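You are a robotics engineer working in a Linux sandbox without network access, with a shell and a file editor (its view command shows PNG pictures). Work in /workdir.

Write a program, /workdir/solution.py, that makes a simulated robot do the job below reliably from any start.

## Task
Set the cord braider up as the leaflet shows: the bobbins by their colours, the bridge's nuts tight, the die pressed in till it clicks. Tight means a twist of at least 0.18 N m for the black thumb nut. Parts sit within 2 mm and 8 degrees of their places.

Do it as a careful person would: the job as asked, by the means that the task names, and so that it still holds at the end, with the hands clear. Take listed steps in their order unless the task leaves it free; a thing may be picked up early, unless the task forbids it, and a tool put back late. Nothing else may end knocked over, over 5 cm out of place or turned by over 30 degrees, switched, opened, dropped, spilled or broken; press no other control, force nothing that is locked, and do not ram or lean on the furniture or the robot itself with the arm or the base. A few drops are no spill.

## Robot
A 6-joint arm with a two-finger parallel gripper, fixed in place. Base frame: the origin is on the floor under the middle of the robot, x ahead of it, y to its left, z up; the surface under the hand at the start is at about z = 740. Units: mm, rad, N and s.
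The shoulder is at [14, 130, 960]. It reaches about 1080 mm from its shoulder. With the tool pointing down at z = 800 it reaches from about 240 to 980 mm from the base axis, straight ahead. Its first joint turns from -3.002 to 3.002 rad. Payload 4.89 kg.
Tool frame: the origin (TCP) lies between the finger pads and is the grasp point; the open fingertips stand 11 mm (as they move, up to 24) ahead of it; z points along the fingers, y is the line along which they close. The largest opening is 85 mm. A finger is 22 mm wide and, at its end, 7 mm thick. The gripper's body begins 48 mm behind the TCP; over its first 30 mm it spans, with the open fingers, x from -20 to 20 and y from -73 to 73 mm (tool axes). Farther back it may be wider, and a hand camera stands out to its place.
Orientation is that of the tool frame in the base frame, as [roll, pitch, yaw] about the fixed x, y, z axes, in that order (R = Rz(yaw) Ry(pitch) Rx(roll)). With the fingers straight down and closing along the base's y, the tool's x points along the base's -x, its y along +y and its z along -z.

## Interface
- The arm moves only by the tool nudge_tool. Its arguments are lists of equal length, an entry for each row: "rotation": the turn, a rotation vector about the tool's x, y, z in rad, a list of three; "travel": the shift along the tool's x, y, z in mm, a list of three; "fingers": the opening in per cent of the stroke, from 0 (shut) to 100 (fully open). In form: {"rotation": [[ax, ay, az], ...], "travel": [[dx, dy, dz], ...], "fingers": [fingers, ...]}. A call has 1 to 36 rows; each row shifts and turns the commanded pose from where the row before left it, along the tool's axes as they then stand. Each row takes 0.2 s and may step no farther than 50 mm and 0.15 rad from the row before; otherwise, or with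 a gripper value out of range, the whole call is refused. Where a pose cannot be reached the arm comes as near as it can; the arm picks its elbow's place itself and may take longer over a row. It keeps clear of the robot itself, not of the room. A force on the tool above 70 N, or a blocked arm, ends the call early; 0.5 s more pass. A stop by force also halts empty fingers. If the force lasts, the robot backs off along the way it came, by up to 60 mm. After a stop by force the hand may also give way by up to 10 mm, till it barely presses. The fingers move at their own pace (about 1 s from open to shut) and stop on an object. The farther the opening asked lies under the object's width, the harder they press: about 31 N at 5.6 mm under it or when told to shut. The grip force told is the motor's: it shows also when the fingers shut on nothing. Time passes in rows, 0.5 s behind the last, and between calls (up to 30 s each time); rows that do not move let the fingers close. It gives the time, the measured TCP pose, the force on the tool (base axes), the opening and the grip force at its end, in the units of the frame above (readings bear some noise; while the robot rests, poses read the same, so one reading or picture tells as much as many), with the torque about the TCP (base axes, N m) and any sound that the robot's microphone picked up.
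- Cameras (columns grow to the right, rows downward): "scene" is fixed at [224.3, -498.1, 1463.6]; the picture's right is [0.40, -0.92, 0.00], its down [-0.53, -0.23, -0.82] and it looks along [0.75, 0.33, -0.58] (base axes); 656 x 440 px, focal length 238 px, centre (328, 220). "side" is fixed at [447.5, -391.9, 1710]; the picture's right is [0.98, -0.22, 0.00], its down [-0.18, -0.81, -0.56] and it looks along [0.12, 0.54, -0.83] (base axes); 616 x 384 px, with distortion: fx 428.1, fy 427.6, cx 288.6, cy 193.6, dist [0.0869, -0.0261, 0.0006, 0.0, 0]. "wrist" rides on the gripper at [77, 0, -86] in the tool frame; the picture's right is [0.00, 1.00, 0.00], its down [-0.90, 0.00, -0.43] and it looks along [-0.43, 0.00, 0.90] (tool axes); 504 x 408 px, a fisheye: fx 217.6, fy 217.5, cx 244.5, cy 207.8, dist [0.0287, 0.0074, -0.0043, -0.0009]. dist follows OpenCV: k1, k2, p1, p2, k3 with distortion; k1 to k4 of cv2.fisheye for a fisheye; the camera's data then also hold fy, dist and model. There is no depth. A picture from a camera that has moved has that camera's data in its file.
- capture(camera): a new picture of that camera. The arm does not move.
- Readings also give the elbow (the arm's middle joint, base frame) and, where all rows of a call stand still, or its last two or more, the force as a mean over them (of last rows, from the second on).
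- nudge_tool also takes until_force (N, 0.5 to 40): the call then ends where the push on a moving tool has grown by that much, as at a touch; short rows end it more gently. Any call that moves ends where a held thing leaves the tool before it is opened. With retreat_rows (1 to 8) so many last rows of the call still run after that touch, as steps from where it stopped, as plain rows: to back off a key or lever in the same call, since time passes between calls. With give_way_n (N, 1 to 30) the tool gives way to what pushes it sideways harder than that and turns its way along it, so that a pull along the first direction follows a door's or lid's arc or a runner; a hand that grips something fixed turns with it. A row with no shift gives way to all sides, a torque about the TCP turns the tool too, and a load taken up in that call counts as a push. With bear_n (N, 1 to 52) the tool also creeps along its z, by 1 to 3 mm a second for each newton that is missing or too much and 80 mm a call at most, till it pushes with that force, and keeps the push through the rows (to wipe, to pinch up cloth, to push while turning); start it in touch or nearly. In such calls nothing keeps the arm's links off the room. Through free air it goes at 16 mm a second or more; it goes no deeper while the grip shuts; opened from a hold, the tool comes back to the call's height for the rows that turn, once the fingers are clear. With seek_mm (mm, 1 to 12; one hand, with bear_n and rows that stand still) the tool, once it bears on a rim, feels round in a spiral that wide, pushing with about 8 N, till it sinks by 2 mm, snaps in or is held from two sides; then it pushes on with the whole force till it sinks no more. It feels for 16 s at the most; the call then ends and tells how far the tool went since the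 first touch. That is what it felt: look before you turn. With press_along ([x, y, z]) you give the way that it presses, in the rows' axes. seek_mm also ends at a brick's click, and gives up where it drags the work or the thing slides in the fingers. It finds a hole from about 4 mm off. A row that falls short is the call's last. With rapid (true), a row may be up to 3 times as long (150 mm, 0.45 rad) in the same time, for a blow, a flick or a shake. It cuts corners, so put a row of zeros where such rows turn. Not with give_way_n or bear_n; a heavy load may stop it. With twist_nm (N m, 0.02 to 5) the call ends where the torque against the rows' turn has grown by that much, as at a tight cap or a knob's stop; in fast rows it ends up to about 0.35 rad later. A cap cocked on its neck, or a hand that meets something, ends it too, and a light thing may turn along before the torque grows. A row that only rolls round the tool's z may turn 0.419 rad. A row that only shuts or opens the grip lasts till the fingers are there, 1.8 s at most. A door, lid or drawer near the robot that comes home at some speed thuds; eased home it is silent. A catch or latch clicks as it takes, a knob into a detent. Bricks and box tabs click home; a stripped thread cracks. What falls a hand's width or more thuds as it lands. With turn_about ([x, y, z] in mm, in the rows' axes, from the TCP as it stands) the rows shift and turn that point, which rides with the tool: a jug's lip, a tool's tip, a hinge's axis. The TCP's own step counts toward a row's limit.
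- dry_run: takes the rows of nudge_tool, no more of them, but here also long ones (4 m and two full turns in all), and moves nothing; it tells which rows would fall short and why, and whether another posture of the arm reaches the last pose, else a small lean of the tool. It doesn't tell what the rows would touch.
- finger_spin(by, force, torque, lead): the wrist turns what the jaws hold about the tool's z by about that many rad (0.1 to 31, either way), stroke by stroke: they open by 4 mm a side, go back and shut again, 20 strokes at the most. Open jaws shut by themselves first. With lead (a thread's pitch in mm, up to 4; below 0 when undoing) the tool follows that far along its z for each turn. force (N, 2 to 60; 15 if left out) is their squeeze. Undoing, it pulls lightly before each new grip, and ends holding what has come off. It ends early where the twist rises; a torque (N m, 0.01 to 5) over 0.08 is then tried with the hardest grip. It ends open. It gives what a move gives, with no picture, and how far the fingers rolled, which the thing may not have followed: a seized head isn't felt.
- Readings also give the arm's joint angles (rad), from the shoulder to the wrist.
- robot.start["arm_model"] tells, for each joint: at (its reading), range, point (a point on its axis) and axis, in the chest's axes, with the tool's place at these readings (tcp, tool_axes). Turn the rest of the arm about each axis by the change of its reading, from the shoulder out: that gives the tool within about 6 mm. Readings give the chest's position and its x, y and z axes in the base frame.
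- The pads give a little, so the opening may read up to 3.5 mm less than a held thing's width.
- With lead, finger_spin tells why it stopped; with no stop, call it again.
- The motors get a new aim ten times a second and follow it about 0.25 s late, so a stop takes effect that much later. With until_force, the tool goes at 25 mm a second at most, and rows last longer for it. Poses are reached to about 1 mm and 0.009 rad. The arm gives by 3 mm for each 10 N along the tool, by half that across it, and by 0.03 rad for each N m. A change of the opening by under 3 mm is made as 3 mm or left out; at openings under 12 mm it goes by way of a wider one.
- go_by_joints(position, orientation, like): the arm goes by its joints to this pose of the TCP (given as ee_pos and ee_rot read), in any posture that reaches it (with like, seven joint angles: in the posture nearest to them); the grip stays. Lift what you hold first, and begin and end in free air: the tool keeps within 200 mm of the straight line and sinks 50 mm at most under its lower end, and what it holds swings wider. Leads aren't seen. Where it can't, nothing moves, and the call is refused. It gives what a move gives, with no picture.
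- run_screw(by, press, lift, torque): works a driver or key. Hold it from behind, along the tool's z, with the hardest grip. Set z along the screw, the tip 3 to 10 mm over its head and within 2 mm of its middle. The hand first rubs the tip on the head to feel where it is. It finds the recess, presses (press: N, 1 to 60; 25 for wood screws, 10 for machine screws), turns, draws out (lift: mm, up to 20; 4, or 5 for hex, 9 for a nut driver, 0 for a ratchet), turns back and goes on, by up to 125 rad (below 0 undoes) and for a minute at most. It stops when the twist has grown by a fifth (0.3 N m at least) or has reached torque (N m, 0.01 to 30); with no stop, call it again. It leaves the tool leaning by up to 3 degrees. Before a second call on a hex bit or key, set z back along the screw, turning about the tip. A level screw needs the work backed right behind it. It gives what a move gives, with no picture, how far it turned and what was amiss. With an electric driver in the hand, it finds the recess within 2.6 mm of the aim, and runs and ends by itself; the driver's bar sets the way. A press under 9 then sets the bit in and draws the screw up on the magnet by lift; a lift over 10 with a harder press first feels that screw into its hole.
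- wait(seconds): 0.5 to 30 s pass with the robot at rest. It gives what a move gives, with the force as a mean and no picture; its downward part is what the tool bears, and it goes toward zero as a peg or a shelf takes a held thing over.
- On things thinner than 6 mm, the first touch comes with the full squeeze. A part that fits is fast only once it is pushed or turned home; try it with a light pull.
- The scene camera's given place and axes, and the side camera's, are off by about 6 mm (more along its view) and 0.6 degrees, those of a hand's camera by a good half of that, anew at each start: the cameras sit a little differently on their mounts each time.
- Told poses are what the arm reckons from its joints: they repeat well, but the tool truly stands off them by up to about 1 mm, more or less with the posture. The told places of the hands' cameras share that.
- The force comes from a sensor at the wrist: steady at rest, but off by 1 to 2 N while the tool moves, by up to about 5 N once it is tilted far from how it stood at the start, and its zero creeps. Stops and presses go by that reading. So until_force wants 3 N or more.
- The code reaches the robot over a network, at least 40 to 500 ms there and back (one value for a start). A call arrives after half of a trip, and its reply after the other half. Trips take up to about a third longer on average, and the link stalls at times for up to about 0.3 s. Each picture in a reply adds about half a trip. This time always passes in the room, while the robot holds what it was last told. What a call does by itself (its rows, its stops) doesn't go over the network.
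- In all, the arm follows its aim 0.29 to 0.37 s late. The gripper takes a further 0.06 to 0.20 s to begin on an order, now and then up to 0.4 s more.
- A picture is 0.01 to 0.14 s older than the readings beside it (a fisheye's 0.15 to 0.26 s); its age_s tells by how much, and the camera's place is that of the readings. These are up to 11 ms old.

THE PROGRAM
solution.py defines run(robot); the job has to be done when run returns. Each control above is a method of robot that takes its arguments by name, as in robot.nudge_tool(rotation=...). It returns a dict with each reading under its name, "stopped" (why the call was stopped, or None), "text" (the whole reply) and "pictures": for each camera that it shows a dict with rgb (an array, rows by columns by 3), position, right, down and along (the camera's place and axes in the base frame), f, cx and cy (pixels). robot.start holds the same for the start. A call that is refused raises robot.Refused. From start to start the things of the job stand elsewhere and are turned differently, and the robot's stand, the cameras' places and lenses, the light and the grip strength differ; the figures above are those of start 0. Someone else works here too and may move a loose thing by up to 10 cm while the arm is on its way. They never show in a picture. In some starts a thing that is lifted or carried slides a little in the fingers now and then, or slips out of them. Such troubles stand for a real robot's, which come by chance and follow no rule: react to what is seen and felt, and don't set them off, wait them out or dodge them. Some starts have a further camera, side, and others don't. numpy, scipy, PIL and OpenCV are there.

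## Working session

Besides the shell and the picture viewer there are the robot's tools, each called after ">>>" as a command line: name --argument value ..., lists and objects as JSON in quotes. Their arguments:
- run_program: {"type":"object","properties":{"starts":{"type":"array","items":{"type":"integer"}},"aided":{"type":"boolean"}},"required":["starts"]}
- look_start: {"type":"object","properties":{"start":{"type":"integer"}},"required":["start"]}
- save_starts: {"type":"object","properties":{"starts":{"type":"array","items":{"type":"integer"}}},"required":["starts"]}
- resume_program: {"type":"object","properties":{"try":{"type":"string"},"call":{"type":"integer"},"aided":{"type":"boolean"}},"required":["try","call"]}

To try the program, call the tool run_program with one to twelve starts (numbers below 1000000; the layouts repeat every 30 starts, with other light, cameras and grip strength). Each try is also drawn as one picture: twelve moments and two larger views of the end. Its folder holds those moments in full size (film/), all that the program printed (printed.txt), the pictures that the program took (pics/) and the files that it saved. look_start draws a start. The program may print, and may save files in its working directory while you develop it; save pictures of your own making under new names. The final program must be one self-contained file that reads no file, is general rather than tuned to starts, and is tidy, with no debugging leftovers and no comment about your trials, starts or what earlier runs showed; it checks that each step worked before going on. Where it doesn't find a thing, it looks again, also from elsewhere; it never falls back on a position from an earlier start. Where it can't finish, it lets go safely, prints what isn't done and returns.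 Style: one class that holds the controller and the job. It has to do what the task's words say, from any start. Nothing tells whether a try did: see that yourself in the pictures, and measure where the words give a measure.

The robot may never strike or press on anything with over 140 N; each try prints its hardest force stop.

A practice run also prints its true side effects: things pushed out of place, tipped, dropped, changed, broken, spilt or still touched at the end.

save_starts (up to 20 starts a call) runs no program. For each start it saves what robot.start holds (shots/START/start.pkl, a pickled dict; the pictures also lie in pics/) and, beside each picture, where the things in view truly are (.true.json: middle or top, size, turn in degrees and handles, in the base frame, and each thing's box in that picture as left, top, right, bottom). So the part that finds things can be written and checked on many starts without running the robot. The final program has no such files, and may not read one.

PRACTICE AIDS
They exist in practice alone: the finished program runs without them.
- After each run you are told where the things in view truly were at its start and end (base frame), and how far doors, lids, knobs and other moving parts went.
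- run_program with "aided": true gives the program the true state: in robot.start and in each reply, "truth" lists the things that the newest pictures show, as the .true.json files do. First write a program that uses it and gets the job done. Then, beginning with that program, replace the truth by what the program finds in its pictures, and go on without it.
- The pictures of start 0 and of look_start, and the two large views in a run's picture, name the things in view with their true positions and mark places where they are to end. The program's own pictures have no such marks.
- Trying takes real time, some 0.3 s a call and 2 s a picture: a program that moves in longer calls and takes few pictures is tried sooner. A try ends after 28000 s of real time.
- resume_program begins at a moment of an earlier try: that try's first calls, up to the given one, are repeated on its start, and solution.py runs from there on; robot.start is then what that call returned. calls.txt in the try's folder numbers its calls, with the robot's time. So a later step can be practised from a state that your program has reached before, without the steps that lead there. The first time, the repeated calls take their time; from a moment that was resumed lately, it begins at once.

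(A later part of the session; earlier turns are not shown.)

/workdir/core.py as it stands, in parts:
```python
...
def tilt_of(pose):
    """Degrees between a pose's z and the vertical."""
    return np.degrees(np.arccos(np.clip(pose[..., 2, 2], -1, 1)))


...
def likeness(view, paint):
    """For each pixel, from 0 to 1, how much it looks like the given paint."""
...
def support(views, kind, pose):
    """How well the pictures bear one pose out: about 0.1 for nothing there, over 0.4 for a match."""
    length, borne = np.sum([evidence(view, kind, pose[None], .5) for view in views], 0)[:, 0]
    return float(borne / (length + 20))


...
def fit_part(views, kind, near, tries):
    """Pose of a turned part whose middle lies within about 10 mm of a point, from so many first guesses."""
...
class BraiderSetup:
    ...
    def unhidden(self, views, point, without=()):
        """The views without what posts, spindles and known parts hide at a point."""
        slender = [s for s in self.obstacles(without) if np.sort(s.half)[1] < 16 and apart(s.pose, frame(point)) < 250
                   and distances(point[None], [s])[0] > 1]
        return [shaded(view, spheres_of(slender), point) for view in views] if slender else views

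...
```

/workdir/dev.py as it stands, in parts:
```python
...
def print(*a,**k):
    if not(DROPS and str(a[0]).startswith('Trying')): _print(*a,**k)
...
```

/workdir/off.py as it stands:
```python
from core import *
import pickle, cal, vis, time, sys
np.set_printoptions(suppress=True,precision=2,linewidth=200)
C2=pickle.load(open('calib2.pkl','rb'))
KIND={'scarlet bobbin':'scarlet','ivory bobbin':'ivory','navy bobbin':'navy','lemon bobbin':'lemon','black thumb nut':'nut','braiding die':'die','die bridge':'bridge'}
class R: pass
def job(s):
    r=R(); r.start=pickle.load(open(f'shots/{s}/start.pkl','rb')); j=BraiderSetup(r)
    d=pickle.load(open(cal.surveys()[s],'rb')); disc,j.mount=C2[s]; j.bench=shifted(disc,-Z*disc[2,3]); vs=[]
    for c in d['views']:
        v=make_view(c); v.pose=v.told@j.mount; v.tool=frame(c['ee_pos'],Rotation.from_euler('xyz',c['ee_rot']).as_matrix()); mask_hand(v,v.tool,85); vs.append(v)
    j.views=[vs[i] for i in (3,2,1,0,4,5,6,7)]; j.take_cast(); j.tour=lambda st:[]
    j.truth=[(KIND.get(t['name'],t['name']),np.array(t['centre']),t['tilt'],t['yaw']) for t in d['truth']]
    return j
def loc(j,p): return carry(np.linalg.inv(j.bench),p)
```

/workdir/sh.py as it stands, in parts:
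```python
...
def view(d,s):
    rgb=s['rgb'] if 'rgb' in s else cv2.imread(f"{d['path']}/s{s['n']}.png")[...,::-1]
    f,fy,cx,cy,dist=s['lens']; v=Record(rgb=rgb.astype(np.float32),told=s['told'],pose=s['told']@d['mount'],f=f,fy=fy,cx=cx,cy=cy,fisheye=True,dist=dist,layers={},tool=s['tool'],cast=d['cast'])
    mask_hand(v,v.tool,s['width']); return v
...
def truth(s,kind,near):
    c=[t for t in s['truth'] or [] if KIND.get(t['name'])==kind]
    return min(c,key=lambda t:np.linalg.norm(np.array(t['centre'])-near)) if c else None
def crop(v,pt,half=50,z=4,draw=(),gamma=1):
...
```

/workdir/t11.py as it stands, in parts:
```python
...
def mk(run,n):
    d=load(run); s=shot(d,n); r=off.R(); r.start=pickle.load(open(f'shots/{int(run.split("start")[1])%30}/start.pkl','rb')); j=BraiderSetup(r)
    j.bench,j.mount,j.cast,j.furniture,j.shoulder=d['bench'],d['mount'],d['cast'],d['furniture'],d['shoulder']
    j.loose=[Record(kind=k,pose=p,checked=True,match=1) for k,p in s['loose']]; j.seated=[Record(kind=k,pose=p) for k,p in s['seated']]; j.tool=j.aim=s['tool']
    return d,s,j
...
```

>>> run_program --starts '[162,163,164,165,166,168,169,170,171,172,173,174]' --aided true

```text
start 162: the program ran to its end; ended at 1182 s after 404 calls; force stops 0; side effects: none; picture: runs/047_start162/film.png
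truly, at the start (base frame, mm): scarlet bobbin middle [237.0, 691.0, 776.0], turned -140.0 degrees; ivory bobbin middle [85.0, 593.0, 768.0], turned 180.0 degrees; navy bobbin middle [262.0, 843.0, 776.0], turned 96.0 degrees; lemon bobbin middle [319.0, 718.0, 771.0], turned -136.0 degrees; ivory bobbin middle [404.0, 798.0, 755.0], turned 71.0 degrees; scarlet bobbin middle [191.0, 836.0, 755.0], turned 48.0 degrees; lemon bobbin middle [108.0, 770.0, 768.0], turned 88.0 degrees; navy bobbin middle [186.0, 436.0, 768.0], turned 28.0 degrees; die bridge middle [556.0, 460.0, 762.0], turned 45.0 degrees; black thumb nut middle [448.0, 315.0, 747.0], turned -76.0 degrees; black thumb nut middle [549.0, 355.0, 755.0], turned -105.0 degrees; braiding die middle [671.0, 451.0, 750.0], turned 74.0 degrees
truly, at the end (base frame, mm): scarlet bobbin middle [351.0, 568.0, 820.0], turned -139.0 degrees; ivory bobbin middle [351.0, 624.0, 820.0], turned 155.0 degrees; navy bobbin middle [447.0, 664.0, 820.0], turned 117.0 degrees; lemon bobbin middle [391.0, 527.0, 820.0], turned -11.0 degrees; ivory bobbin middle [487.0, 624.0, 820.0], turned -5.0 degrees; scarlet bobbin middle [488.0, 568.0, 820.0], turned 25.0 degrees; lemon bobbin middle [391.0, 664.0, 820.0], turned 123.0 degrees; navy bobbin middle [448.0, 528.0, 820.0], turned 28.0 degrees; die bridge middle [419.0, 595.0, 894.0], turned -45.0 degrees; black thumb nut middle [334.0, 681.0, 905.0], turned -88.0 degrees; black thumb nut middle [504.0, 511.0, 905.0], turned -138.0 degrees; braiding die middle [419.0, 595.0, 900.0], turned 84.0 degrees
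The braider is set up.
calls 404 time 1181.3

start 163: the program ran to its end; ended at 967 s after 362 calls; force stops 0; side effects: none; picture: runs/047_start163/film.png
truly, at the start (base frame, mm): scarlet bobbin middle [683.0, 433.0, 776.0], turned -90.0 degrees; ivory bobbin middle [634.0, 506.0, 776.0], turned 55.0 degrees; navy bobbin middle [896.0, 491.0, 768.0], turned -58.0 degrees; lemon bobbin middle [736.0, 382.0, 771.0], turned 108.0 degrees; ivory bobbin middle [841.0, 374.0, 768.0], turned 103.0 degrees; scarlet bobbin middle [695.0, 549.0, 768.0], turned 48.0 degrees; lemon bobbin middle [704.0, 495.0, 776.0], turned 0.0 degrees; navy bobbin middle [563.0, 324.0, 768.0], turned 100.0 degrees; die bridge middle [653.0, -8.0, 762.0], turned 7.0 degrees; black thumb nut middle [486.0, 70.0, 747.0], turned -50.0 degrees; black thumb nut middle [621.0, -96.0, 751.0], turned -70.0 degrees; braiding die middle [812.0, -42.0, 749.0], turned 87.0 degrees; bridge board middle [656.0, -34.0, 749.0], turned -83.0 degrees
truly, at the end (base frame, mm): scarlet bobbin middle [650.0, 253.0, 820.0], turned -85.0 degrees; ivory bobbin middle [787.0, 197.0, 820.0], turned 55.0 degrees; navy bobbin middle [690.0, 156.0, 820.0], turned -83.0 degrees; lemon bobbin middle [649.0, 196.0, 820.0], turned -145.0 degrees; ivory bobbin middle [690.0, 294.0, 820.0], turned 108.0 degrees; scarlet bobbin middle [746.0, 156.0, 820.0], turned -102.0 degrees; lemon bobbin middle [746.0, 294.0, 820.0], turned -10.0 degrees; navy bobbin middle [786.0, 254.0, 820.0], turned 75.0 degrees; die bridge middle [718.0, 226.0, 894.0], turned 90.0 degrees; black thumb nut middle [718.0, 105.0, 905.0], turned -88.0 degrees; black thumb nut middle [718.0, 345.0, 905.0],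 turned -89.0 degrees; braiding die middle [718.0, 226.0, 900.0], turned 93.0 degrees
The braider is set up.
calls 362 time 967.0

start 164: the program ran to its end; ended at 911 s after 300 calls; force stops 0; side effects: none; picture: runs/047_start164/film.png
truly, at the start (base frame, mm): scarlet bobbin middle [718.0, -318.0, 776.0], turned -135.0 degrees; ivory bobbin middle [576.0, -195.0, 768.0], turned -175.0 degrees; navy bobbin middle [849.0, -405.0, 776.0], turned 19.0 degrees; lemon bobbin middle [715.0, -392.0, 768.0], turned -39.0 degrees; ivory bobbin middle [790.0, -478.0, 768.0], turned 28.0 degrees; scarlet bobbin middle [804.0, -243.0, 768.0], turned -44.0 degrees; lemon bobbin middle [689.0, -159.0, 768.0], turned -148.0 degrees; navy bobbin middle [458.0, -309.0, 768.0], turned -161.0 degrees; die bridge middle [460.0, -626.0, 762.0], turned -45.0 degrees; black thumb nut middle [333.0, -561.0, 755.0], turned 149.0 degrees; black thumb nut middle [295.0, -632.0, 747.0], turned -134.0 degrees; braiding die middle [426.0, -735.0, 749.0], turned -85.0 degrees; brass bush middle [246.0, -677.0, 754.0], turned -135.0 degrees; brass bush middle [207.0, -716.0, 754.0], turned -135.0 degrees; pinion spindle middle [324.0, -755.0, 775.0], turned -135.0 degrees; bridge board middle [441.0, -646.0, 749.0], turned -135.0 degrees
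truly, at the end (base frame, mm): scarlet bobbin middle [568.0, -422.0, 820.0], turned -131.0 degrees; ivory bobbin middle [624.0, -559.0, 820.0], turned -170.0 degrees; navy bobbin middle [664.0, -519.0, 820.0], turned 15.0 degrees; lemon bobbin middle [664.0, -461.0, 820.0], turned 96.0 degrees; ivory bobbin middle [625.0, -422.0, 820.0], turned 24.0 degrees; scarlet bobbin middle [567.0, -559.0, 820.0], turned -49.0 degrees; lemon bobbin middle [528.0, -462.0, 820.0], turned -148.0 degrees; navy bobbin middle [528.0, -518.0, 820.0], turned 154.0 degrees; die bridge middle [595.0, -490.0, 894.0], turned -135.0 degrees; black thumb nut middle [511.0, -575.0, 905.0], turned 119.0 degrees; black thumb nut middle [681.0, -405.0, 905.0], turned -169.0 degrees; braiding die middle [595.0, -490.0, 900.0], turned -80.0 degrees
The braider is set up.
calls 300 time 910.9

start 165: the program ran to its end; ended at 924 s after 316 calls; force stops 0; side effects: none; picture: runs/047_start165/film.png
truly, at the start (base frame, mm): scarlet bobbin middle [212.0, 754.0, 776.0], turned -45.0 degrees; ivory bobbin middle [115.0, 633.0, 768.0], turned 72.0 degrees; navy bobbin middle [213.0, 921.0, 755.0], turned 45.0 degrees; lemon bobbin middle [286.0, 825.0, 776.0], turned 53.0 degrees; ivory bobbin middle [271.0, 947.0, 768.0], turned -52.0 degrees; scarlet bobbin middle [213.0, 845.0, 776.0], turned -45.0 degrees; lemon bobbin middle [159.0, 888.0, 768.0], turned -26.0 degrees; navy bobbin middle [245.0, 514.0, 768.0], turned 16.0 degrees; die bridge middle [522.0, 476.0, 762.0], turned 27.0 degrees; black thumb nut middle [478.0, 400.0, 755.0], turned 51.0 degrees; black thumb nut middle [544.0, 427.0, 755.0], turned 24.0 degrees; braiding die middle [598.0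, 452.0, 760.0], turned -63.0 degrees
truly, at the end (base frame, mm): scarlet bobbin middle [316.0, 603.0, 820.0], turned -40.0 degrees; ivory bobbin middle [316.0, 660.0, 820.0], turned 47.0 degrees; navy bobbin middle [412.0, 563.0, 820.0], turned 145.0 degrees; lemon bobbin middle [356.0, 700.0, 820.0], turned 38.0 degrees; ivory bobbin middle [452.0, 659.0, 820.0], turned -57.0 degrees; scarlet bobbin middle [453.0, 603.0, 820.0], turned -65.0 degrees; lemon bobbin middle [355.0, 563.0, 820.0], turned -72.0 degrees; navy bobbin middle [412.0, 700.0, 820.0], turned 12.0 degrees; die bridge middle [384.0, 631.0, 894.0], turned -45.0 degrees; black thumb nut middle [469.0, 547.0, 905.0], turned 22.0 degrees; black thumb nut middle [299.0, 716.0, 905.0], turned -16.0 degrees; braiding die middle [384.0, 631.0, 900.0], turned -61.0 degrees
The braider is set up.
calls 316 time 923.7

start 166: the program ran to its end; ended at 924 s after 359 calls; force stops 0; side effects: none; picture: runs/047_start166/film.png
truly, at the start (base frame, mm): scarlet bobbin middle [623.0, 105.0, 768.0], turned -65.0 degrees; ivory bobbin middle [646.0, 339.0, 776.0], turned 2.0 degrees; navy bobbin middle [866.0, 361.0, 776.0], turned -92.0 degrees; lemon bobbin middle [832.0, 244.0, 755.0], turned 178.0 degrees; ivory bobbin middle [901.0, 167.0, 768.0], turned 55.0 degrees; scarlet bobbin middle [795.0, 388.0, 776.0], turned -12.0 degrees; lemon bobbin middle [772.0, 290.0, 776.0], turned 16.0 degrees; navy bobbin middle [527.0, 128.0, 768.0], turned 92.0 degrees; die bridge middle [676.0, -114.0, 762.0], turned 7.0 degrees; black thumb nut middle [632.0, -247.0, 747.0], turned -147.0 degrees; black thumb nut middle [638.0, -169.0, 755.0], turned 63.0 degrees; braiding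 die middle [784.0, -186.0, 749.0], turned -100.0 degrees
truly, at the end (base frame, mm): scarlet bobbin middle [700.0, 104.0, 820.0], turned -66.0 degrees; ivory bobbin middle [836.0, 47.0, 820.0], turned 7.0 degrees; navy bobbin middle [836.0, 104.0, 820.0], turned -108.0 degrees; lemon bobbin middle [699.0, 47.0, 820.0], turned -24.0 degrees; ivory bobbin middle [739.0, 143.0, 820.0], turned 65.0 degrees; scarlet bobbin middle [797.0, 7.0, 820.0], turned -22.0 degrees; lemon bobbin middle [796.0, 144.0, 820.0], turned -25.0 degrees; navy bobbin middle [740.0, 7.0, 820.0], turned 97.0 degrees; die bridge middle [768.0, 76.0, 894.0], turned 90.0 degrees; black thumb nut middle [768.0, 195.0, 905.0], turned 177.0 degrees; black thumb nut middle [768.0, -45.0, 905.0], turned 31.0 degrees; braiding die middle [768.0, 76.0, 900.0], turned -87.0 degrees; bridge board middle [679.0, -141.0, 749.0], turned -83.0 degrees
The braider is set up.
calls 359 time 923.4

start 168: the program ran to its end; ended at 1871 s after 750 calls; force stops 0; side effects: none; picture: runs/047_start168/film.png
truly, at the start (base frame, mm): scarlet bobbin middle [275.0, 682.0, 771.0], turned 5.0 degrees; ivory bobbin middle [104.0, 672.0, 755.0], turned 138.0 degrees; navy bobbin middle [340.0, 974.0, 768.0], turned -30.0 degrees; lemon bobbin middle [340.0, 729.0, 768.0], turned -118.0 degrees; ivory bobbin middle [344.0, 836.0, 776.0], turned -94.0 degrees; scarlet bobbin middle [248.0, 810.0, 776.0], turned -45.0 degrees; lemon bobbin middle [202.0, 764.0, 776.0], turned -45.0 degrees; navy bobbin middle [274.0, 470.0, 768.0], turned 77.0 degrees; die bridge middle [551.0, 463.0, 762.0], turned 52.0 degrees; black thumb nut middle [419.0, 313.0, 747.0], turned 3.0 degrees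; black thumb nut middle [591.0, 432.0, 755.0], turned 161.0 degrees; braiding die middle [707.0, 496.0, 751.0], turned 53.0 degrees
truly, at the end (base frame, mm): scarlet bobbin middle [488.0, 568.0, 820.0], turned -16.0 degrees; ivory bobbin middle [488.0, 624.0, 820.0], turned 145.0 degrees; navy bobbin middle [448.0, 528.0, 820.0], turned -100.0 degrees; lemon bobbin middle [391.0, 665.0, 820.0], turned 127.0 degrees; ivory bobbin middle [351.0, 625.0, 820.0], turned -95.0 degrees; scarlet bobbin middle [351.0, 568.0, 820.0], turned -46.0 degrees; lemon bobbin middle [391.0, 528.0, 820.0], turned -55.0 degrees; navy bobbin middle [448.0, 665.0, 820.0], turned 82.0 degrees; die bridge middle [420.0, 596.0, 894.0], turned 135.0 degrees; black thumb nut middle [334.0, 681.0, 905.0], turned -37.0 degrees; black thumb nut middle [504.0, 511.0, 905.0], turned 125.0 degrees; braiding die middle [707.0, 496.0, 751.0], turned 53.0 degrees; bobbin board middle [248.0, 765.0, 751.0], turned -45.0 degrees
Trying again: the die part is not where it was
Trying again: the die part is not where it was
Trying again: the die part is not where it was
Trying again: the die part is not where it was
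Trying again: the die part is not where it was
Trying again: the hand has no room at the die part
Trying again: the die part is not where it was
Trying again: the hand has no room at the die part
Trying again: no die part was found
Trying again: the die part is not where it was
, in make_way
    return self.look_round()
           ~~~~~~~~~~~~~~~^^
  File "solution.py", line 1926, in f
    r=base(self,*a,**k); x=''
  File "solution.py", line 1343, in look_round
    self.take_stock()
    ~~~~~~~~~~~~~~~^^
  File "solution.py", line 1926, in f
    r=base(self,*a,**k); x=''
  File "solution.py", line 1332, in take_stock
    self.views += self.tour(stations)
                  ~~~~~~~~~^^^^^^^^^^
  File "solution.py", line 1162, in tour
    views.append(self.look())
                 ~~~~~~~~~^^
  File "solution.py", line 1913, in look
    v=self.last=super().look(); self.recent=getattr(self,'recent',[])[-8:]+[v]
                ~~~~~~~~~~~~^^
  File "solution.py", line 1140, in look
    reply = self.robot.capture(camera='wrist')
  File "solution.py", line 1852, in call
    if self.n>CAP: raise KeyError('cap')
                   ^^^^^^^^^^^^^^^^^^^^^
KeyError: 'cap'

calls 751 time 1870.5

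start 169: the program ran to its end; ended at 1334 s after 566 calls; force stops 0; side effects: none; picture: runs/047_start169/film.png
truly, at the start (base frame, mm): scarlet bobbin middle [816.0, 250.0, 755.0], turned 3.0 degrees; ivory bobbin middle [741.0, 382.0, 776.0], turned -175.0 degrees; navy bobbin middle [1013.0, 370.0, 768.0], turned -57.0 degrees; lemon bobbin middle [960.0, 249.0, 755.0], turned -43.0 degrees; ivory bobbin middle [980.0, 312.0, 755.0], turned -92.0 degrees; scarlet bobbin middle [846.0, 369.0, 776.0], turned -92.0 degrees; lemon bobbin middle [796.0, 419.0, 766.0], turned 171.0 degrees; navy bobbin middle [751.0, 228.0, 770.0], turned 164.0 degrees; die bridge middle [818.0, -118.0, 762.0], turned 0.0 degrees; black thumb nut middle [597.0, -172.0, 747.0], turned 141.0 degrees; black thumb nut middle [818.0, -241.0, 747.0], turned 5.0 degrees; braiding die middle [902.0, -228.0, 749.0], turned -127.0 degrees
truly, at the end (base frame, mm): scarlet bobbin middle [846.0, 7.0, 820.0], turned 160.0 degrees; ivory bobbin middle [790.0, 143.0, 820.0], turned -171.0 degrees; navy bobbin middle [886.0, 103.0, 820.0], turned -14.0 degrees; lemon bobbin middle [846.0, 143.0, 820.0], turned 127.0 degrees; ivory bobbin middle [887.0, 47.0, 820.0], turned -45.0 degrees; scarlet bobbin middle [749.0, 103.0, 820.0], turned -87.0 degrees; lemon bobbin middle [750.0, 47.0, 820.0], turned 11.0 degrees; navy bobbin middle [790.0, 7.0, 820.0], turned 168.0 degrees; die bridge middle [818.0, 76.0, 894.0], turned 90.0 degrees; black thumb nut middle [818.0, 195.0, 905.0], turned 111.0 degrees; black thumb nut middle [818.0, -45.0, 905.0], turned -28.0 degrees; braiding die middle [818.0, 76.0, 900.0], turned -114.0 degrees
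Trying again: the lemon part is not in the fingers
Trying again: the lemon part is not in the fingers
The braider is set up.
calls 566 time 1333.7

start 170: the program ran to its end; ended at 874 s after 309 calls; force stops 0; side effects: none; picture: runs/047_start170/film.png
truly, at the start (base frame, mm): scarlet bobbin middle [674.0, 466.0, 776.0], turned 8.0 degrees; ivory bobbin middle [479.0, 460.0, 768.0], turned -167.0 degrees; navy bobbin middle [831.0, 564.0, 776.0], turned 12.0 degrees; lemon bobbin middle [743.0, 463.0, 776.0], turned 153.0 degrees; ivory bobbin middle [829.0, 432.0, 771.0], turned 72.0 degrees; scarlet bobbin middle [739.0, 596.0, 768.0], turned 57.0 degrees; lemon bobbin middle [635.0, 615.0, 768.0], turned 86.0 degrees; navy bobbin middle [539.0, 346.0, 768.0], turned 19.0 degrees; die bridge middle [722.0, 88.0, 762.0], turned 0.0 degrees; black thumb nut middle [474.0, 29.0, 747.0], turned 66.0 degrees; black thumb nut middle [739.0, -13.0, 747.0], turned -170.0 degrees; braiding die middle [778.0, 32.0, 760.0], turned -90.0 degrees
truly, at the end (base frame, mm): scarlet bobbin middle [650.0, 304.0, 820.0], turned 8.0 degrees; ivory bobbin middle [690.0, 344.0, 820.0], turned -142.0 degrees; navy bobbin middle [690.0, 207.0, 820.0], turned -34.0 degrees; lemon bobbin middle [747.0, 344.0, 820.0], turned 137.0 degrees; ivory bobbin middle [786.0, 246.0, 820.0], turned 79.0 degrees; scarlet bobbin middle [746.0, 207.0, 820.0], turned 57.0 degrees; lemon bobbin middle [649.0, 246.0, 820.0], turned 46.0 degrees; navy bobbin middle [786.0, 303.0, 820.0], turned -6.0 degrees; die bridge middle [717.0, 275.0, 894.0], turned 90.0 degrees; black thumb nut middle [718.0, 395.0, 905.0], turned -3.0 degrees; black thumb nut middle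 [718.0, 155.0, 905.0], turned 161.0 degrees; braiding die middle [717.0, 275.0, 900.0], turned -89.0 degrees
The braider is set up.
calls 309 time 873.7

start 171: the program ran to its end; ended at 880 s after 305 calls; force stops 0; side effects: none; picture: runs/047_start171/film.png
truly, at the start (base frame, mm): scarlet bobbin middle [730.0, 286.0, 768.0], turned -51.0 degrees; ivory bobbin middle [621.0, 420.0, 776.0], turned -60.0 degrees; navy bobbin middle [922.0, 369.0, 768.0], turned -81.0 degrees; lemon bobbin middle [746.0, 358.0, 776.0], turned 2.0 degrees; ivory bobbin middle [792.0, 281.0, 770.0], turned 134.0 degrees; scarlet bobbin middle [701.0, 452.0, 768.0], turned -18.0 degrees; lemon bobbin middle [683.0, 397.0, 776.0], turned -90.0 degrees; navy bobbin middle [598.0, 322.0, 776.0], turned -86.0 degrees; die bridge middle [718.0, -68.0, 762.0], turned 0.0 degrees; black thumb nut middle [500.0, -86.0, 747.0], turned -149.0 degrees; black thumb nut middle [673.0, -132.0, 755.0], turned 32.0 degrees; braiding die middle [862.0, -159.0, 749.0], turned 36.0 degrees
truly, at the end (base frame, mm): scarlet bobbin middle [650.0, 153.0, 820.0], turned -61.0 degrees; ivory bobbin middle [690.0, 194.0, 820.0], turned -60.0 degrees; navy bobbin middle [690.0, 56.0, 820.0], turned -86.0 degrees; lemon bobbin middle [747.0, 194.0, 820.0], turned -13.0 degrees; ivory bobbin middle [787.0, 96.0, 820.0], turned 134.0 degrees; scarlet bobbin middle [747.0, 56.0, 820.0], turned -142.0 degrees; lemon bobbin middle [650.0, 97.0, 820.0], turned -95.0 degrees; navy bobbin middle [786.0, 153.0, 820.0], turned -76.0 degrees; die bridge middle [718.0, 126.0, 894.0], turned -90.0 degrees; black thumb nut middle [718.0, 245.0, 905.0], turned -179.0 degrees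; black thumb nut middle [718.0, 5.0, 905.0], turned 0.0 degrees; braiding die middle [718.0, 126.0, 900.0], turned 36.0 degrees
The braider is set up.
calls 305 time 879.4

start 172: the program ran to its end; ended at 1347 s after 552 calls; force stops 0; side effects: none; picture: runs/047_start172/film.png
truly, at the start (base frame, mm): scarlet bobbin middle [354.0, 754.0, 776.0], turned -45.0 degrees; ivory bobbin middle [288.0, 752.0, 776.0], turned 44.0 degrees; navy bobbin middle [368.0, 972.0, 768.0], turned -94.0 degrees; lemon bobbin middle [400.0, 800.0, 776.0], turned -45.0 degrees; ivory bobbin middle [474.0, 858.0, 776.0], turned 92.0 degrees; scarlet bobbin middle [380.0, 858.0, 776.0], turned -122.0 degrees; lemon bobbin middle [247.0, 814.0, 768.0], turned 64.0 degrees; navy bobbin middle [267.0, 543.0, 768.0], turned 50.0 degrees; die bridge middle [662.0, 492.0, 762.0], turned 51.0 degrees; black thumb nut middle [646.0, 337.0, 749.0], turned -63.0 degrees; black thumb nut middle [758.0, 418.0, 747.0], turned 33.0 degrees; braiding die middle [803.0, 518.0, 750.0], turned -113.0 degrees
truly, at the end (base frame, mm): scarlet bobbin middle [457.0, 604.0, 820.0], turned -45.0 degrees; ivory bobbin middle [594.0, 660.0, 820.0], turned 45.0 degrees; navy bobbin middle [554.0, 563.0, 820.0], turned -124.0 degrees; lemon bobbin middle [497.0, 700.0, 820.0], turned -65.0 degrees; ivory bobbin middle [457.0, 660.0, 820.0], turned 115.0 degrees; scarlet bobbin middle [594.0, 603.0, 820.0], turned -126.0 degrees; lemon bobbin middle [497.0, 563.0, 820.0], turned 69.0 degrees; navy bobbin middle [554.0, 700.0, 820.0], turned 58.0 degrees; die bridge middle [525.0, 632.0, 894.0], turned 135.0 degrees; black thumb nut middle [441.0, 716.0, 905.0],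 turned -91.0 degrees; black thumb nut middle [610.0, 547.0, 905.0], turned 2.0 degrees; braiding die middle [525.0, 632.0, 900.0], turned -88.0 degrees
Trying again: the navy part is not in the fingers
Trying again: the nut part is not in the fingers
Trying again: the nut part is not in the fingers
The braider is set up.
calls 552 time 1346.5

start 173: the program ran to its end; ended at 1031 s after 358 calls; force stops 0; side effects: none; picture: runs/047_start173/film.png
truly, at the start (base frame, mm): scarlet bobbin middle [649.0, 271.0, 776.0], turned -59.0 degrees; ivory bobbin middle [593.0, 356.0, 776.0], turned 49.0 degrees; navy bobbin middle [761.0, 401.0, 755.0], turned 0.0 degrees; lemon bobbin middle [730.0, 291.0, 776.0], turned 112.0 degrees; ivory bobbin middle [794.0, 217.0, 768.0], turned 102.0 degrees; scarlet bobbin middle [698.0, 347.0, 776.0], turned -90.0 degrees; lemon bobbin middle [682.0, 408.0, 768.0], turned -61.0 degrees; navy bobbin middle [476.0, 153.0, 768.0], turned 159.0 degrees; die bridge middle [669.0, -108.0, 762.0], turned -3.0 degrees; black thumb nut middle [517.0, -173.0, 750.0], turned 157.0 degrees; black thumb nut middle [611.0, -163.0, 755.0], turned 132.0 degrees; braiding die middle [768.0, -222.0, 749.0], turned -8.0 degrees; bobbin board middle [665.0, 315.0, 751.0], turned -90.0 degrees
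truly, at the end (base frame, mm): scarlet bobbin middle [600.0, 103.0, 820.0], turned -59.0 degrees; ivory bobbin middle [736.0, 47.0, 820.0], turned 44.0 degrees; navy bobbin middle [639.0, 7.0, 820.0], turned 174.0 degrees; lemon bobbin middle [696.0, 143.0, 820.0], turned 101.0 degrees; ivory bobbin middle [640.0, 144.0, 820.0], turned 102.0 degrees; scarlet bobbin middle [696.0, 6.0, 820.0], turned -100.0 degrees; lemon bobbin middle [600.0, 47.0, 820.0], turned -102.0 degrees; navy bobbin middle [736.0, 103.0, 820.0], turned 163.0 degrees; die bridge middle [668.0, 75.0, 894.0], turned -90.0 degrees; black thumb nut middle [668.0, 195.0, 905.0], turned 133.0 degrees; black thumb nut middle [668.0, -45.0, 905.0], turned 107.0 degrees; braiding die middle [668.0, 75.0, 900.0], turned -8.0 degrees
Trying again: the die part is not where it was
The braider is set up.
calls 358 time 1030.3

start 174: the program ran to its end; ended at 961 s after 302 calls; force stops 0; side effects: none; picture: runs/047_start174/film.png
truly, at the start (base frame, mm): scarlet bobbin middle [258.0, 608.0, 768.0], turned 25.0 degrees; ivory bobbin middle [27.0, 717.0, 768.0], turned -86.0 degrees; navy bobbin middle [238.0, 952.0, 776.0], turned -10.0 degrees; lemon bobbin middle [232.0, 874.0, 776.0], turned 99.0 degrees; ivory bobbin middle [318.0, 929.0, 776.0], turned 170.0 degrees; scarlet bobbin middle [192.0, 914.0, 776.0], turned 43.0 degrees; lemon bobbin middle [144.0, 871.0, 776.0], turned 120.0 degrees; navy bobbin middle [224.0, 678.0, 768.0], turned 137.0 degrees; die bridge middle [520.0, 566.0, 762.0], turned 45.0 degrees; black thumb nut middle [458.0, 350.0, 747.0], turned -124.0 degrees; black thumb nut middle [594.0, 492.0, 747.0], turned -178.0 degrees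; braiding die middle [668.0, 541.0, 749.0], turned -29.0 degrees
truly, at the end (base frame, mm): scarlet bobbin middle [316.0, 674.0, 820.0], turned 25.0 degrees; ivory bobbin middle [452.0, 730.0, 820.0], turned -96.0 degrees; navy bobbin middle [412.0, 634.0, 820.0], turned -25.0 degrees; lemon bobbin middle [356.0, 770.0, 820.0], turned 99.0 degrees; ivory bobbin middle [316.0, 731.0, 820.0], turned 179.0 degrees; scarlet bobbin middle [452.0, 673.0, 820.0], turned 28.0 degrees; lemon bobbin middle [356.0, 633.0, 820.0], turned 105.0 degrees; navy bobbin middle [412.0, 771.0, 820.0], turned 142.0 degrees; die bridge middle [383.0, 702.0, 894.0], turned 135.0 degrees; black thumb nut middle [299.0, 787.0, 905.0], turned -151.0 degrees; black thumb nut middle [469.0, 617.0, 905.0], turned 151.0 degrees; braiding die middle [383.0, 702.0, 900.0], turned -24.0 degrees
The braider is set up.
calls 302 time 959.9
```

```bash
cd /workdir; cat o39.txt | tail -40; grep -E 'die|RAISED' runs/047_start168/log.txt | cut -c1-170 | head -70; echo; grep -E 'die|RAISED' runs/047_start173/log.txt | cut -c1-170 | head -20
```

```text
2 navy [219. 349. 769.] 0 1101 rake rake turn slide False leaflet [243.  -2. 872.]
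2 navy [258. 259. 769.] 0 1105 rake rake turn slide False leaflet [243.  -2. 872.]
2 navy [213. 340. 769.] 0 1092 rake rake turn slide False leaflet [243.  -2. 872.]
8 navy [310. 244. 770.] 0 1116 rake rake turn slide False leaflet [246. -72. 872.]
8 navy [325. 326. 770.] 0 1162 rake rake turn slide False leaflet [246. -72. 872.]
9 ivory [209. 231. 756.] 90 1068 rake rake rake slide False leaflet [247. -27. 872.]
9 navy [243. 325. 768.] 0 1134 rake rake rake slide False leaflet [247. -27. 872.]
9 navy [228. 305. 768.] 0 1112 rake rake rake slide False leaflet [247. -27. 872.]
9 navy [229. 341. 768.] 0 1129 rake rake rake slide False leaflet [247. -27. 872.]
9 navy [215. 277. 768.] 0 1089 rake rake rake slide False leaflet [247. -27. 872.]
18 navy [298. 290. 768.] 0 1093 rake rake turn slide False leaflet [245.  -4. 872.]
18 navy [273. 257. 768.] 0 1057 FAIL rake turn slide False leaflet [245.  -4. 872.]
19 navy [239. 231. 768.] 0 1061 rake rake turn slide False leaflet [240. -17. 872.]
19 navy [294. 282. 768.] 0 1128 rake rake turn slide False leaflet [240. -17. 872.]
19 navy [264. 254. 768.] 0 1091 rake rake turn slide False leaflet [240. -17. 872.]
19 navy [254. 228. 768.] 0 1074 rake rake turn slide False leaflet [240. -17. 872.]
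28 scarlet [225. 331. 768.] 0 1122 rake rake rake slide False leaflet [ 245. -124.  872.]
28 navy [288. 115. 768.] 0 1102 rake rake rake slide False leaflet [ 245. -124.  872.]
28 navy [272. 111. 768.] 0 1086 rake rake rake slide False leaflet [ 245. -124.  872.]
28 navy [280. 112. 768.] 0 1093 rake rake rake slide False leaflet [ 245. -124.  872.]
28 navy [262. 129. 768.] 0 1082 rake rake rake slide False leaflet [ 245. -124.  872.]
28 navy [232. 126. 768.] 0 1052 slide rake rake slide True leaflet [ 245. -124.  872.]
Counter({'rake': 20, 'grasp': 19, 'FAIL': 1, 'slide': 1})
      {kind=die pose=[ 133.  -276.9  751.4]T75} 0.68 ERR[ 2.21 -1.08  0.4 ] T75/90  cpu17
[282 906s]  >> fit (die, [  0.   0. 901.]T0)
[292 927s]   inspect RAISED the die part is not where it was 
      {kind=die pose=[ 130.3 -277.8  752.2]T70} 0.67 ERR[ 0.96 -3.64  1.23] T70/90  cpu12
[325 997s]   inspect RAISED the die part is not where it was 
      {kind=die pose=[ 132.4 -276.7  752.4]T74} 0.67 ERR[ 1.69 -1.42  1.36] T74/90  cpu22
[370 1093s]   inspect RAISED the die part is not where it was 
      {kind=die pose=[ 132.6 -277.4  751.4]T73} 0.68 ERR[ 2.33 -1.76  0.39] T73/90  cpu21
[415 1187s]   inspect RAISED the die part is not where it was 
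      {kind=die pose=[ 134.2 -278.6  754. ]T120} 0.63 ERR[ 4.27 -1.51  3.01] T120/90  cpu23
[460 1283s]   inspect RAISED the die part is not where it was 
      {kind=die pose=[242.6 196.5 900.7]T96} 0.48 ERR[-254.89  411.19  149.67] T96/90  cpu22
[505 1372s]   inspect -> None {kind=die pose=[256.  198.8 890.9]T78}ERR[-246.94  422.32  139.87] T78/90  cpu3
[505 1372s]   >> make_way ({kind=die pose=[256.  198.8 890.9]T78})
[505 1372s]   make_way RAISED the hand has no room at the die part 
      {kind=die pose=[ 132.6 -277.2  751.5]T74} 0.67 ERR[ 2.16 -1.58  0.53] T74/90  cpu23
[550 1466s]   inspect RAISED the die part is not where it was 
      {kind=die pose=[242.2 195.3 901.5]T92} 0.49 ERR[-254.3   410.12  150.53] T92/90  cpu21
[595 1552s]   inspect -> None {kind=die pose=[256.5 198.  893. ]T81}ERR[-246.09  422.11  142.03] T81/90  cpu2
[595 1552s]   >> make_way ({kind=die pose=[256.5 198.  893. ]T81})
[595 1552s]   make_way RAISED the hand has no room at the die part 
      {kind=die pose=[ 132.3 -276.9  752.2]T74} 0.66 ERR[ 1.71 -1.6   1.16] T74/90  cpu6
[664 1686s]   inspect RAISED the die part is not where it was 
      {kind=die pose=[ 87.9   4.7 787.2]T154} 0.65 ERR[-228.71  166.22   36.24] T154/90  cpu20
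[709 1781s]   inspect -> None {kind=die pose=[ 83.3   3.2 784. ]T110}ERR[-230.93  161.83   33.05] T110/90  cpu3
[709 1781s]   >> make_way ({kind=die pose=[ 83.3   3.2 784. ]T110})

      {kind=die pose=[ 100.5 -297.6  749. ]T0} 0.72 ERR[-0.12 -0.37  0.  ] T0/0  cpu16
[288 911s]  >> fit (die, [  0.  -0. 901.]T0)
[298 931s]   inspect RAISED the die part is not where it was 
      {kind=die pose=[  11.1 -310.4  750.6]T21} 0.76 ERR[ 1.43 -2.13  1.56] T21/0  cpu1
[325 977s]   inspect -> None {kind=die pose=[   9.  -307.7  749.1]T0}ERR[-0.65  0.53  0.06] T0/0  cpu3
[325 977s]   plan_grasp -> {kind=die tool=[   9.  -307.7  771.9]T180 lift=50 width=22 tilt=0.00 seats=True} ERR[-0.65  0.53  0.06] T0/0  cpu0
[329 988s]      sees die True 0.72 [-0.73  0.46 -0.11] ERR[-1.38  0.98 -0.05] T0/0
[345 1011s]      sees die True 0.69 [-0.87  1.05 -0.41] ERR[-1.58  1.29  0.59] T0/0
[355 1026s]   review 12 12 ['scarlet0.80', 'scarlet0.71', 'ivory0.69', 'ivory0.67', 'navy0.69', 'navy0.69', 'lemon0.72', 'lemon0.77', 'bridge0.59', 'nut0.53', 'nut0.60', 
```

```bash
cd /workdir; sed -n 288,505p a_head.py; cat sh.py
```

```text
    length = np.linalg.norm(normal, axis=-1)
    normal *= (np.sign(np.einsum('nki,nki->nk', normal, outward)) / (length + 1e-6))[..., None]
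    hole = np.einsum('nki,nki->nk', face_a, face_b) > .9
    return sight, normal, length * seen, (a != b) | hole


def evidence(view, kind, poses, width):
    """For each pose, the outline's length in view and how much of it the picture bears out."""
    axes = poses[:, :3, :3]
    eye = np.einsum('nji,nj->ni', axes, view.pose[:3, 3] - poses[:, :3, 3])
    sight, normal, length, silhouette = outline(SHAPES[kind], eye)
    pixels = max(1, round(width * view.f / np.linalg.norm(eye[0])))
    stack = blurred(view, PAINT.get(kind, kind), pixels)
    to_camera = (np.swapaxes(axes, 1, 2) @ view.pose[:3, :3]).astype(np.float32)
    sight, normal = sight @ to_camera, normal @ to_camera * (pixels / view.f)
    inner, outer = lens(view, sight - normal), lens(view, sight + normal)
    length = length * sample(view.clear, inner) * sample(view.clear, outer)
    inner, outer = sample(stack, inner), sample(stack, outer)
    contrast = np.linalg.norm(inner[..., :3] - outer[..., :3], axis=-1)
    edge = contrast / (contrast + .2)
    paint = np.where(silhouette, inner[..., 3] - outer[..., 3], (inner[..., 3] + outer[..., 3] - 2) / 4)
    return length.sum(1), (length * (edge + .5 * paint)).sum(1)


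def merit(views, kind, poses, width):
    total = 0
    for view in views:
        length, borne = evidence(view, kind, poses, width)
        total = total + borne - .58 * length
    return total


def support(views, kind, pose):
    """How well the pictures bear one pose out: about 0.1 for nothing there, over 0.4 for a match."""
    length, borne = np.sum([evidence(view, kind, pose[None], .5) for view in views], 0)[:, 0]
    return float(borne / (length + 20))


def freedom(shifts=(), turns=()):
    """The ways in which a fit may move a pose; each vector's length is the first spread."""
    return np.array([np.r_[s, 0, 0, 0] for s in shifts] + [np.r_[0, 0, 0, t] for t in turns], float)


def refine(views, kind, pose, ways, widths=(3, 1.5, .5)):
    """Moves a pose along the given ways till its outline fits the pictures; gives it with its merit."""
    random = np.random.default_rng(0)
    mean, spread = np.zeros(len(ways)), np.eye(len(ways))

    def poses_at(amounts):
        twist = amounts @ ways
        return frame(pose[:3, 3] + twist[:, :3], turn(twist[:, 3:]) @ pose[:3, :3])

    for width in widths:
        for _ in range(4):
            amounts = random.multivariate_normal(mean, spread, 20 * len(ways))
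            amounts[0] = mean
            best = amounts[np.argsort(-merit(views, kind, poses_at(amounts), width))[:3 * len(ways)]]
            spread = .35 * spread + .65 * (best - mean).T @ (best - mean) / len(best)
            mean = best.mean(0)
    poses = poses_at(mean[None])
    return poses[0], float(merit(views, kind, poses, widths[-1])[0])


def paint_map(views, paint, points):
    """The mean likeness to a paint at points (rows, columns, 3) over the views that show them well."""
    total, count = 0, .3
    for view in views:
        pixels, rays = project(view, points), points - view.pose[:3, 3]
        weight = sample(view.clear, pixels) * np.minimum(-unit(rays)[..., 2] / .8, 1) ** 4
        total = total + weight * sample(cv2.GaussianBlur(likeness(view, paint), (0, 0), 1), pixels)
        count = count + weight
    return (total / count).astype(np.float32)


def blobs(views, kind, points):
    """How much a turned part's paint stands out from its surroundings at points 4 mm apart."""
    paint, size = paint_map(views, kind, points), 2.2 if kind in COLOURS else 1.3
    return cv2.GaussianBlur(paint, (0, 0), size) - .8 * cv2.GaussianBlur(paint, (0, 0), 3 * size)


def find_rectangle(image, pitch, size, hole=0.0):
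    """Score, place (mm from the map's first cell) and turn of a rectangle in a map of rows along x."""
    cells = np.arange(-int(math.hypot(*size) / 2 / pitch) - 8, int(math.hypot(*size) / 2 / pitch) + 9) * pitch
    x, y = np.meshgrid(cells, cells, indexing='ij')
    best = (-1.0, None, None)
    for angle in np.radians(np.arange(0, 180, 4)):
        beyond = np.maximum(abs(x * math.cos(angle) + y * math.sin(angle)) - size[0] / 2,
                            abs(y * math.cos(angle) - x * math.sin(angle)) - size[1] / 2)
        inside = (beyond < 0) & (np.hypot(x, y) >= hole)
        outside = (beyond > 8) & (beyond < 30) | (np.hypot(x, y) < hole - 10)
        scores = cv2.filter2D(image, -1, (inside / inside.sum() - outside / outside.sum()).astype(np.float32),
                              borderType=cv2.BORDER_CONSTANT)
        cell = np.unravel_index(scores.argmax(), scores.shape)
        if scores[cell] > best[0]:
            best = float(scores[cell]), np.array(cell) * pitch, angle
    return best


def best_views(views, point, count):
    """The nearest views that show a point and its surroundings."""
    around = point + lattice((-12, 12), (-12, 12), (0,))[None]
    ranks = []
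    for view in views:
        ray = point - view.pose[:3, 3]
        shown = sample(view.clear, project(view, around)).mean()
        ranks.append(np.linalg.norm(ray) * (2 + unit(ray)[2]) / max(shown, .01) if shown > .4 else np.inf)
    return [views[i] for i in np.argsort(ranks)[:count] if ranks[i] < np.inf]


def axis_choices(kind):
    """Leans that cover all ways in which a turned part can lie."""
    leans = [np.zeros(3)]
    for tilt in np.radians(np.arange(22.5, 91 if kind in COLOURS else 181, 22.5)):
        count = max(1, round(14 * math.sin(tilt)))
        leans += [tilt * turn(Z * 2 * math.pi * i / count) @ X for i in range(count)]
    return turn(leans)


def faces_met(shape, eye, rays):
    """Which face of a turned part each ray meets, as weights: each step's end and wall, then the bore."""
    nearest = np.full(rays.shape[:2], np.inf)
    weights = np.zeros(rays.shape[:2] + (4 * len(shape.steps) + 1,), np.float32)
    square, half = (rays[..., :2] ** 2).sum(-1) + 1e-9, rays[..., :2] @ eye[:2]
    for index, (radius, *ends) in enumerate(shape.steps):
        low, high = np.sort((np.reshape(ends, (2, 1, 1)) - eye[2]) / (rays[..., 2] + 1e-9), 0)
        root = np.sqrt(np.maximum(half ** 2 - square * (eye[:2] @ eye[:2] - radius ** 2), 0))
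        enter = np.maximum(low, (-half - root) / square)
        hit = (enter < np.minimum(high, (root - half) / square)) & (enter < nearest)
        x, y, _ = (eye + rays[hit] * enter[hit, None]).T
        wall, bore = enter[hit] > low[hit], np.hypot(x, y) < shape.bore
        nearest[hit], weights[hit] = enter[hit], 0
        weights[hit, 4 * index:4 * index + 4] = np.c_[~wall & ~bore, wall, wall * x / radius, wall * y / radius]
        weights[hit, -1] = bore
    return weights, np.isfinite(nearest)


def shading_misfit(view, kind, pose):
    """How much of the light and shade within a turned part's outline its faces leave unexplained."""
    eye, steps = view.pose[:3, 3], np.arange(-20, 20.1, .5)
    facing = frame(pose[:3, 3], turn(lean_of(unit(eye - pose[:3, 3]))))
    points = carry(facing, lattice(steps, steps, [0])).reshape(len(steps), -1, 3)
    pixels, blur = project(view, points), 1.9 * apart(view.pose, pose) / view.f
    weights, hit = faces_met(SHAPES[kind], carry(np.linalg.inv(pose), eye), (points - eye) @ pose[:3, :3])
    inside = cv2.GaussianBlur(hit * sample(view.clear, pixels), (0, 0), blur) > .98
    if not inside.any():
        return 0.0
    light = sample(view.rgb, pixels).mean(-1)[inside]
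    terms = np.c_[cv2.GaussianBlur(weights, (0, 0), blur)[inside], np.argwhere(inside) / len(steps) - .5]
    return float(((light - terms @ np.linalg.lstsq(terms, light, rcond=.01)[0]) ** 2).sum() / (light.mean() + 4) ** 2)


def fit_part(views, kind, near, tries):
    """Pose of a turned part whose middle lies within about 10 mm of a point, from so many first guesses."""
    size = 5.0 if kind in COLOURS else 3.0
    for _ in range(2):
        poses = frame(near + size * lattice((-1, 0, 1), (-1, 0, 1), (-1, 0, 1)), axis_choices(kind)[:, None])
        poses[..., 2, 3] = np.maximum(poses[..., 2, 3], TABLE + reach_down(kind, poses))
        merits = np.array([merit(views, kind, row, .8 * size) for row in poses])
        seeds = poses[np.arange(len(poses)), merits.argmax(1)]
        ranked = seeds[np.argsort(-merits.max(1))]
        near = ranked[:8, :3, 3].mean(0)
    upright, score = refine(views, kind, seeds[0], freedom(.6 * size * np.eye(3)))
    fits, tried = [(upright, score + .02 * sum(evidence(view, kind, upright[None], .5)[0][0] for view in views))], []
    for seed in ranked:
        if len(tried) < tries and all(seed[:3, 2] @ axis < .8 for axis in tried):
            tried.append(seed[:3, 2])
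            fits.append(refine(views, kind, seed, freedom(.5 * size * np.eye(3), .17 * seed[:3, :2].T)))
    poses = np.array([pose for pose, _ in fits])
    sunk = np.maximum(TABLE + reach_down(kind, poses) - poses[:, 2, 3], 0)
    best = np.argmax([score - 30 * max(depth - 3, 0) - sum(shading_misfit(view, kind, pose) for view in views
                                                           if kind not in COLOURS)
                      for (pose, score), depth in zip(fits, sunk)])
    return shifted(poses[best], Z * sunk[best])


def fit_bridge(views, points):
    """Pose of the bridge from points that look like its paint."""
    random, size = np.random.default_rng(0), SHAPES['bridge'].size
    starts, ends = points[random.integers(len(points), size=(2, 200))]
    rays = points - starts[:, None]
    near = np.linalg.norm(np.cross(rays, unit(ends - starts + .1)[:, None]), axis=-1) < 15
    points = points[near[near.sum(1).argmax()]]
    along = np.linalg.svd(points - points.mean(0), full_matrices=False)[2][0]
    across = unit(np.cross(Z, along))
    pose = frame(points.mean(0), np.c_[along, across, np.cross(along, across)])
    slides, rises, rolls = lattice(np.arange(-60, 61, 6), (-6, -3, 0, 3), np.radians(np.arange(-60, 91, 30))).T
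    seeds = pose @ frame(np.outer(slides, X) + np.outer(rises, Z), turn(np.outer(rolls, X)))
    seed = seeds[merit(views, 'bridge', seeds, size[2] / 2).argmax()]
    x, y, z = seed[:3, :3].T
    ways = freedom([3 * x, 2 * y, 2 * z], [.15 * x, .02 * y, .02 * z])
    pose = refine(views, 'bridge', seed, ways, (3, 2, 1, .5))[0]
    rest = min(BRIDGE_REST, TABLE + size[2] / 2, key=lambda height: abs(height - pose[2, 3]))
    level = frame(np.r_[pose[:2, 3], rest], turn(Z * math.atan2(pose[1, 0], pose[0, 0])))
    level = refine(views, 'bridge', level, freedom([2 * X, 2 * Y], [.01 * Z]), (2, 1, .5))[0]
    return level if support(views, 'bridge', level) > support(views, 'bridge', pose) - .08 else pose


def edge_places(image, pixels, normals, reach, is_line=False):
    """Where along each normal the picture steps down, or shows a dark line; and which ones are clear."""
    steps = np.arange(-reach - 2, reach + 2.01, .25)
    cut = cv2.remap(image, (pixels[:, None] + steps[:, None] * normals[:, None]).astype(np.float32),
                    None, cv2.INTER_CUBIC)
    line = 2 * (np.minimum(cut[:, 2:-14], cut[:, 14:-2]) - cut[:, 8:-8])
    strength = np.where(np.reshape(is_line, (-1, 1)), line, cut[:, 5:-11] - cut[:, 11:-5])
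    top = np.clip(strength.argmax(1), 1, strength.shape[1] - 2)
    a, b, c = (strength[np.arange(len(top)), top + i] for i in (-1, 0, 1))
    offset = steps[8:-8][top] + .25 * np.clip((a - c) / (2 * (a - 2 * b + c) - 1e-9), -1, 1)
    return pixels + offset[:, None] * normals, (b > 12) & (b >= a) & (b >= c)


def trace(view, image, marks, pose, reach):
    """Measures marks (points, tangents, darker sides, line flags), given in a pose, in a picture."""
    points, tangents, darker, is_line = marks
    pixels, along, aside = (project(view, carry(pose, points + d)) for d in (0, tangents, darker))
    normals = unit(along - pixels)[:, ::-1] * [-1, 1]
    normals *= np.sign(((aside - pixels) * normals).sum(1))[:, None]
    places, good = edge_places(image, pixels, normals, reach, is_line)
    return points[good], places[good], normals[good]
from core import *
import pickle, vis, sys
np.set_printoptions(suppress=True,precision=2,linewidth=200)
KIND={'scarlet bobbin':'scarlet','ivory bobbin':'ivory','navy bobbin':'navy','lemon bobbin':'lemon','black thumb nut':'nut','braiding die':'die','die bridge':'bridge'}
def load(run):
    import glob
    p=glob.glob(f'/workdir/runs/{run}')[0]; d=pickle.load(open(p+'/shots.pkl','rb')); d['path']=p; return d
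def view(d,s):
    rgb=s['rgb'] if 'rgb' in s else cv2.imread(f"{d['path']}/s{s['n']}.png")[...,::-1]
    f,fy,cx,cy,dist=s['lens']; v=Record(rgb=rgb.astype(np.float32),told=s['told'],pose=s['told']@d['mount'],f=f,fy=fy,cx=cx,cy=cy,fisheye=True,dist=dist,layers={},tool=s['tool'],cast=d['cast'])
    mask_hand(v,v.tool,s['width']); return v
def shot(d,n): return min(d['shots'],key=lambda s:abs(s['n']-n))
def truth(s,kind,near):
    c=[t for t in s['truth'] or [] if KIND.get(t['name'])==kind]
    return min(c,key=lambda t:np.linalg.norm(np.array(t['centre'])-near)) if c else None
def crop(v,pt,half=50,z=4,draw=(),gamma=1):
    c=project(v,np.asarray(pt,float)[None])[0]; x,y=int(c[0]),int(c[1]); im=np.pad(v.rgb,((300,300),(300,300),(0,0)))[y-half+300:y+half+300,x-half+300:x+half+300]
    im=(255*(np.clip(im,0,255)/255)**gamma).astype(np.uint8); im=vis.up(im,z)
    for kind,pose,col in draw:
        eye=carry(np.linalg.inv(pose),v.pose[:3,3])[None]; si,no,le,sil=outline(SHAPES[kind],eye); px=lens(v,si[0]@pose[:3,:3].T@v.pose[:3,:3])
        for p,l in zip(px,le[0]):
            if l>0: cv2.circle(im,(int((p[0]-x+half+.5)*z),int((p[1]-y+half+.5)*z)),1,col,-1)
    return im
```

```bash
cd /workdir; cat > t40.py <<'E'
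from t11 import *
d,s,j=mk('047_start168',292)
ss=[q for q in d['shots'] if 282<q['n']<=292]; print([(q['n'],q['tag']) for q in ss])
part=[p for p in j.loose if p.kind=='die'][0]; mid=part.pose[:3,3]
vs=[view(d,q) for q in ss]; t=truth(ss[-1],'die',mid); print(t)
un=j.unhidden(vs,mid,[part])
pose=fit_part(un,'die',mid,16); print(pose[:3,3]-t['centre'],tilt_of(pose),support(un,'die',pose),[support([v],'die',pose) for v in un],support(un,'die',part.pose))
ims=[np.hstack([crop(v,mid,35,6) for v in vs]),np.hstack([crop(v,mid,35,6,[('die',pose,(0,255,0))]) for v in vs]),np.hstack([crop(Record(**dict(vars(v),rgb=np.dstack([likeness(v,'die')*255,u.clear*100,u.clear*0]))),mid,35,6) for v,u in zip(vs,un)])]
cv2.imwrite('o.png',np.vstack(ims)[...,::-1])
E
OMP_NUM_THREADS=1 python t40.py
```

```text
[(286, 'fit/inspect'), (289, 'fit/inspect'), (292, 'fit/inspect')]
{'name': 'braiding die', 'centre': [707.0, 496.0, 751.0], 'size': [22.0, 22.0, 18.0], 'yaw': 53.0, 'tilt': 90, 'foot_top_z': [738.0, 764.0]}
[0.86 0.65 0.02] 89.58555760491387 0.4270869791507721 [0.3423791527748108, 0.3718847632408142, 0.4688684046268463] 0.3913850486278534
```

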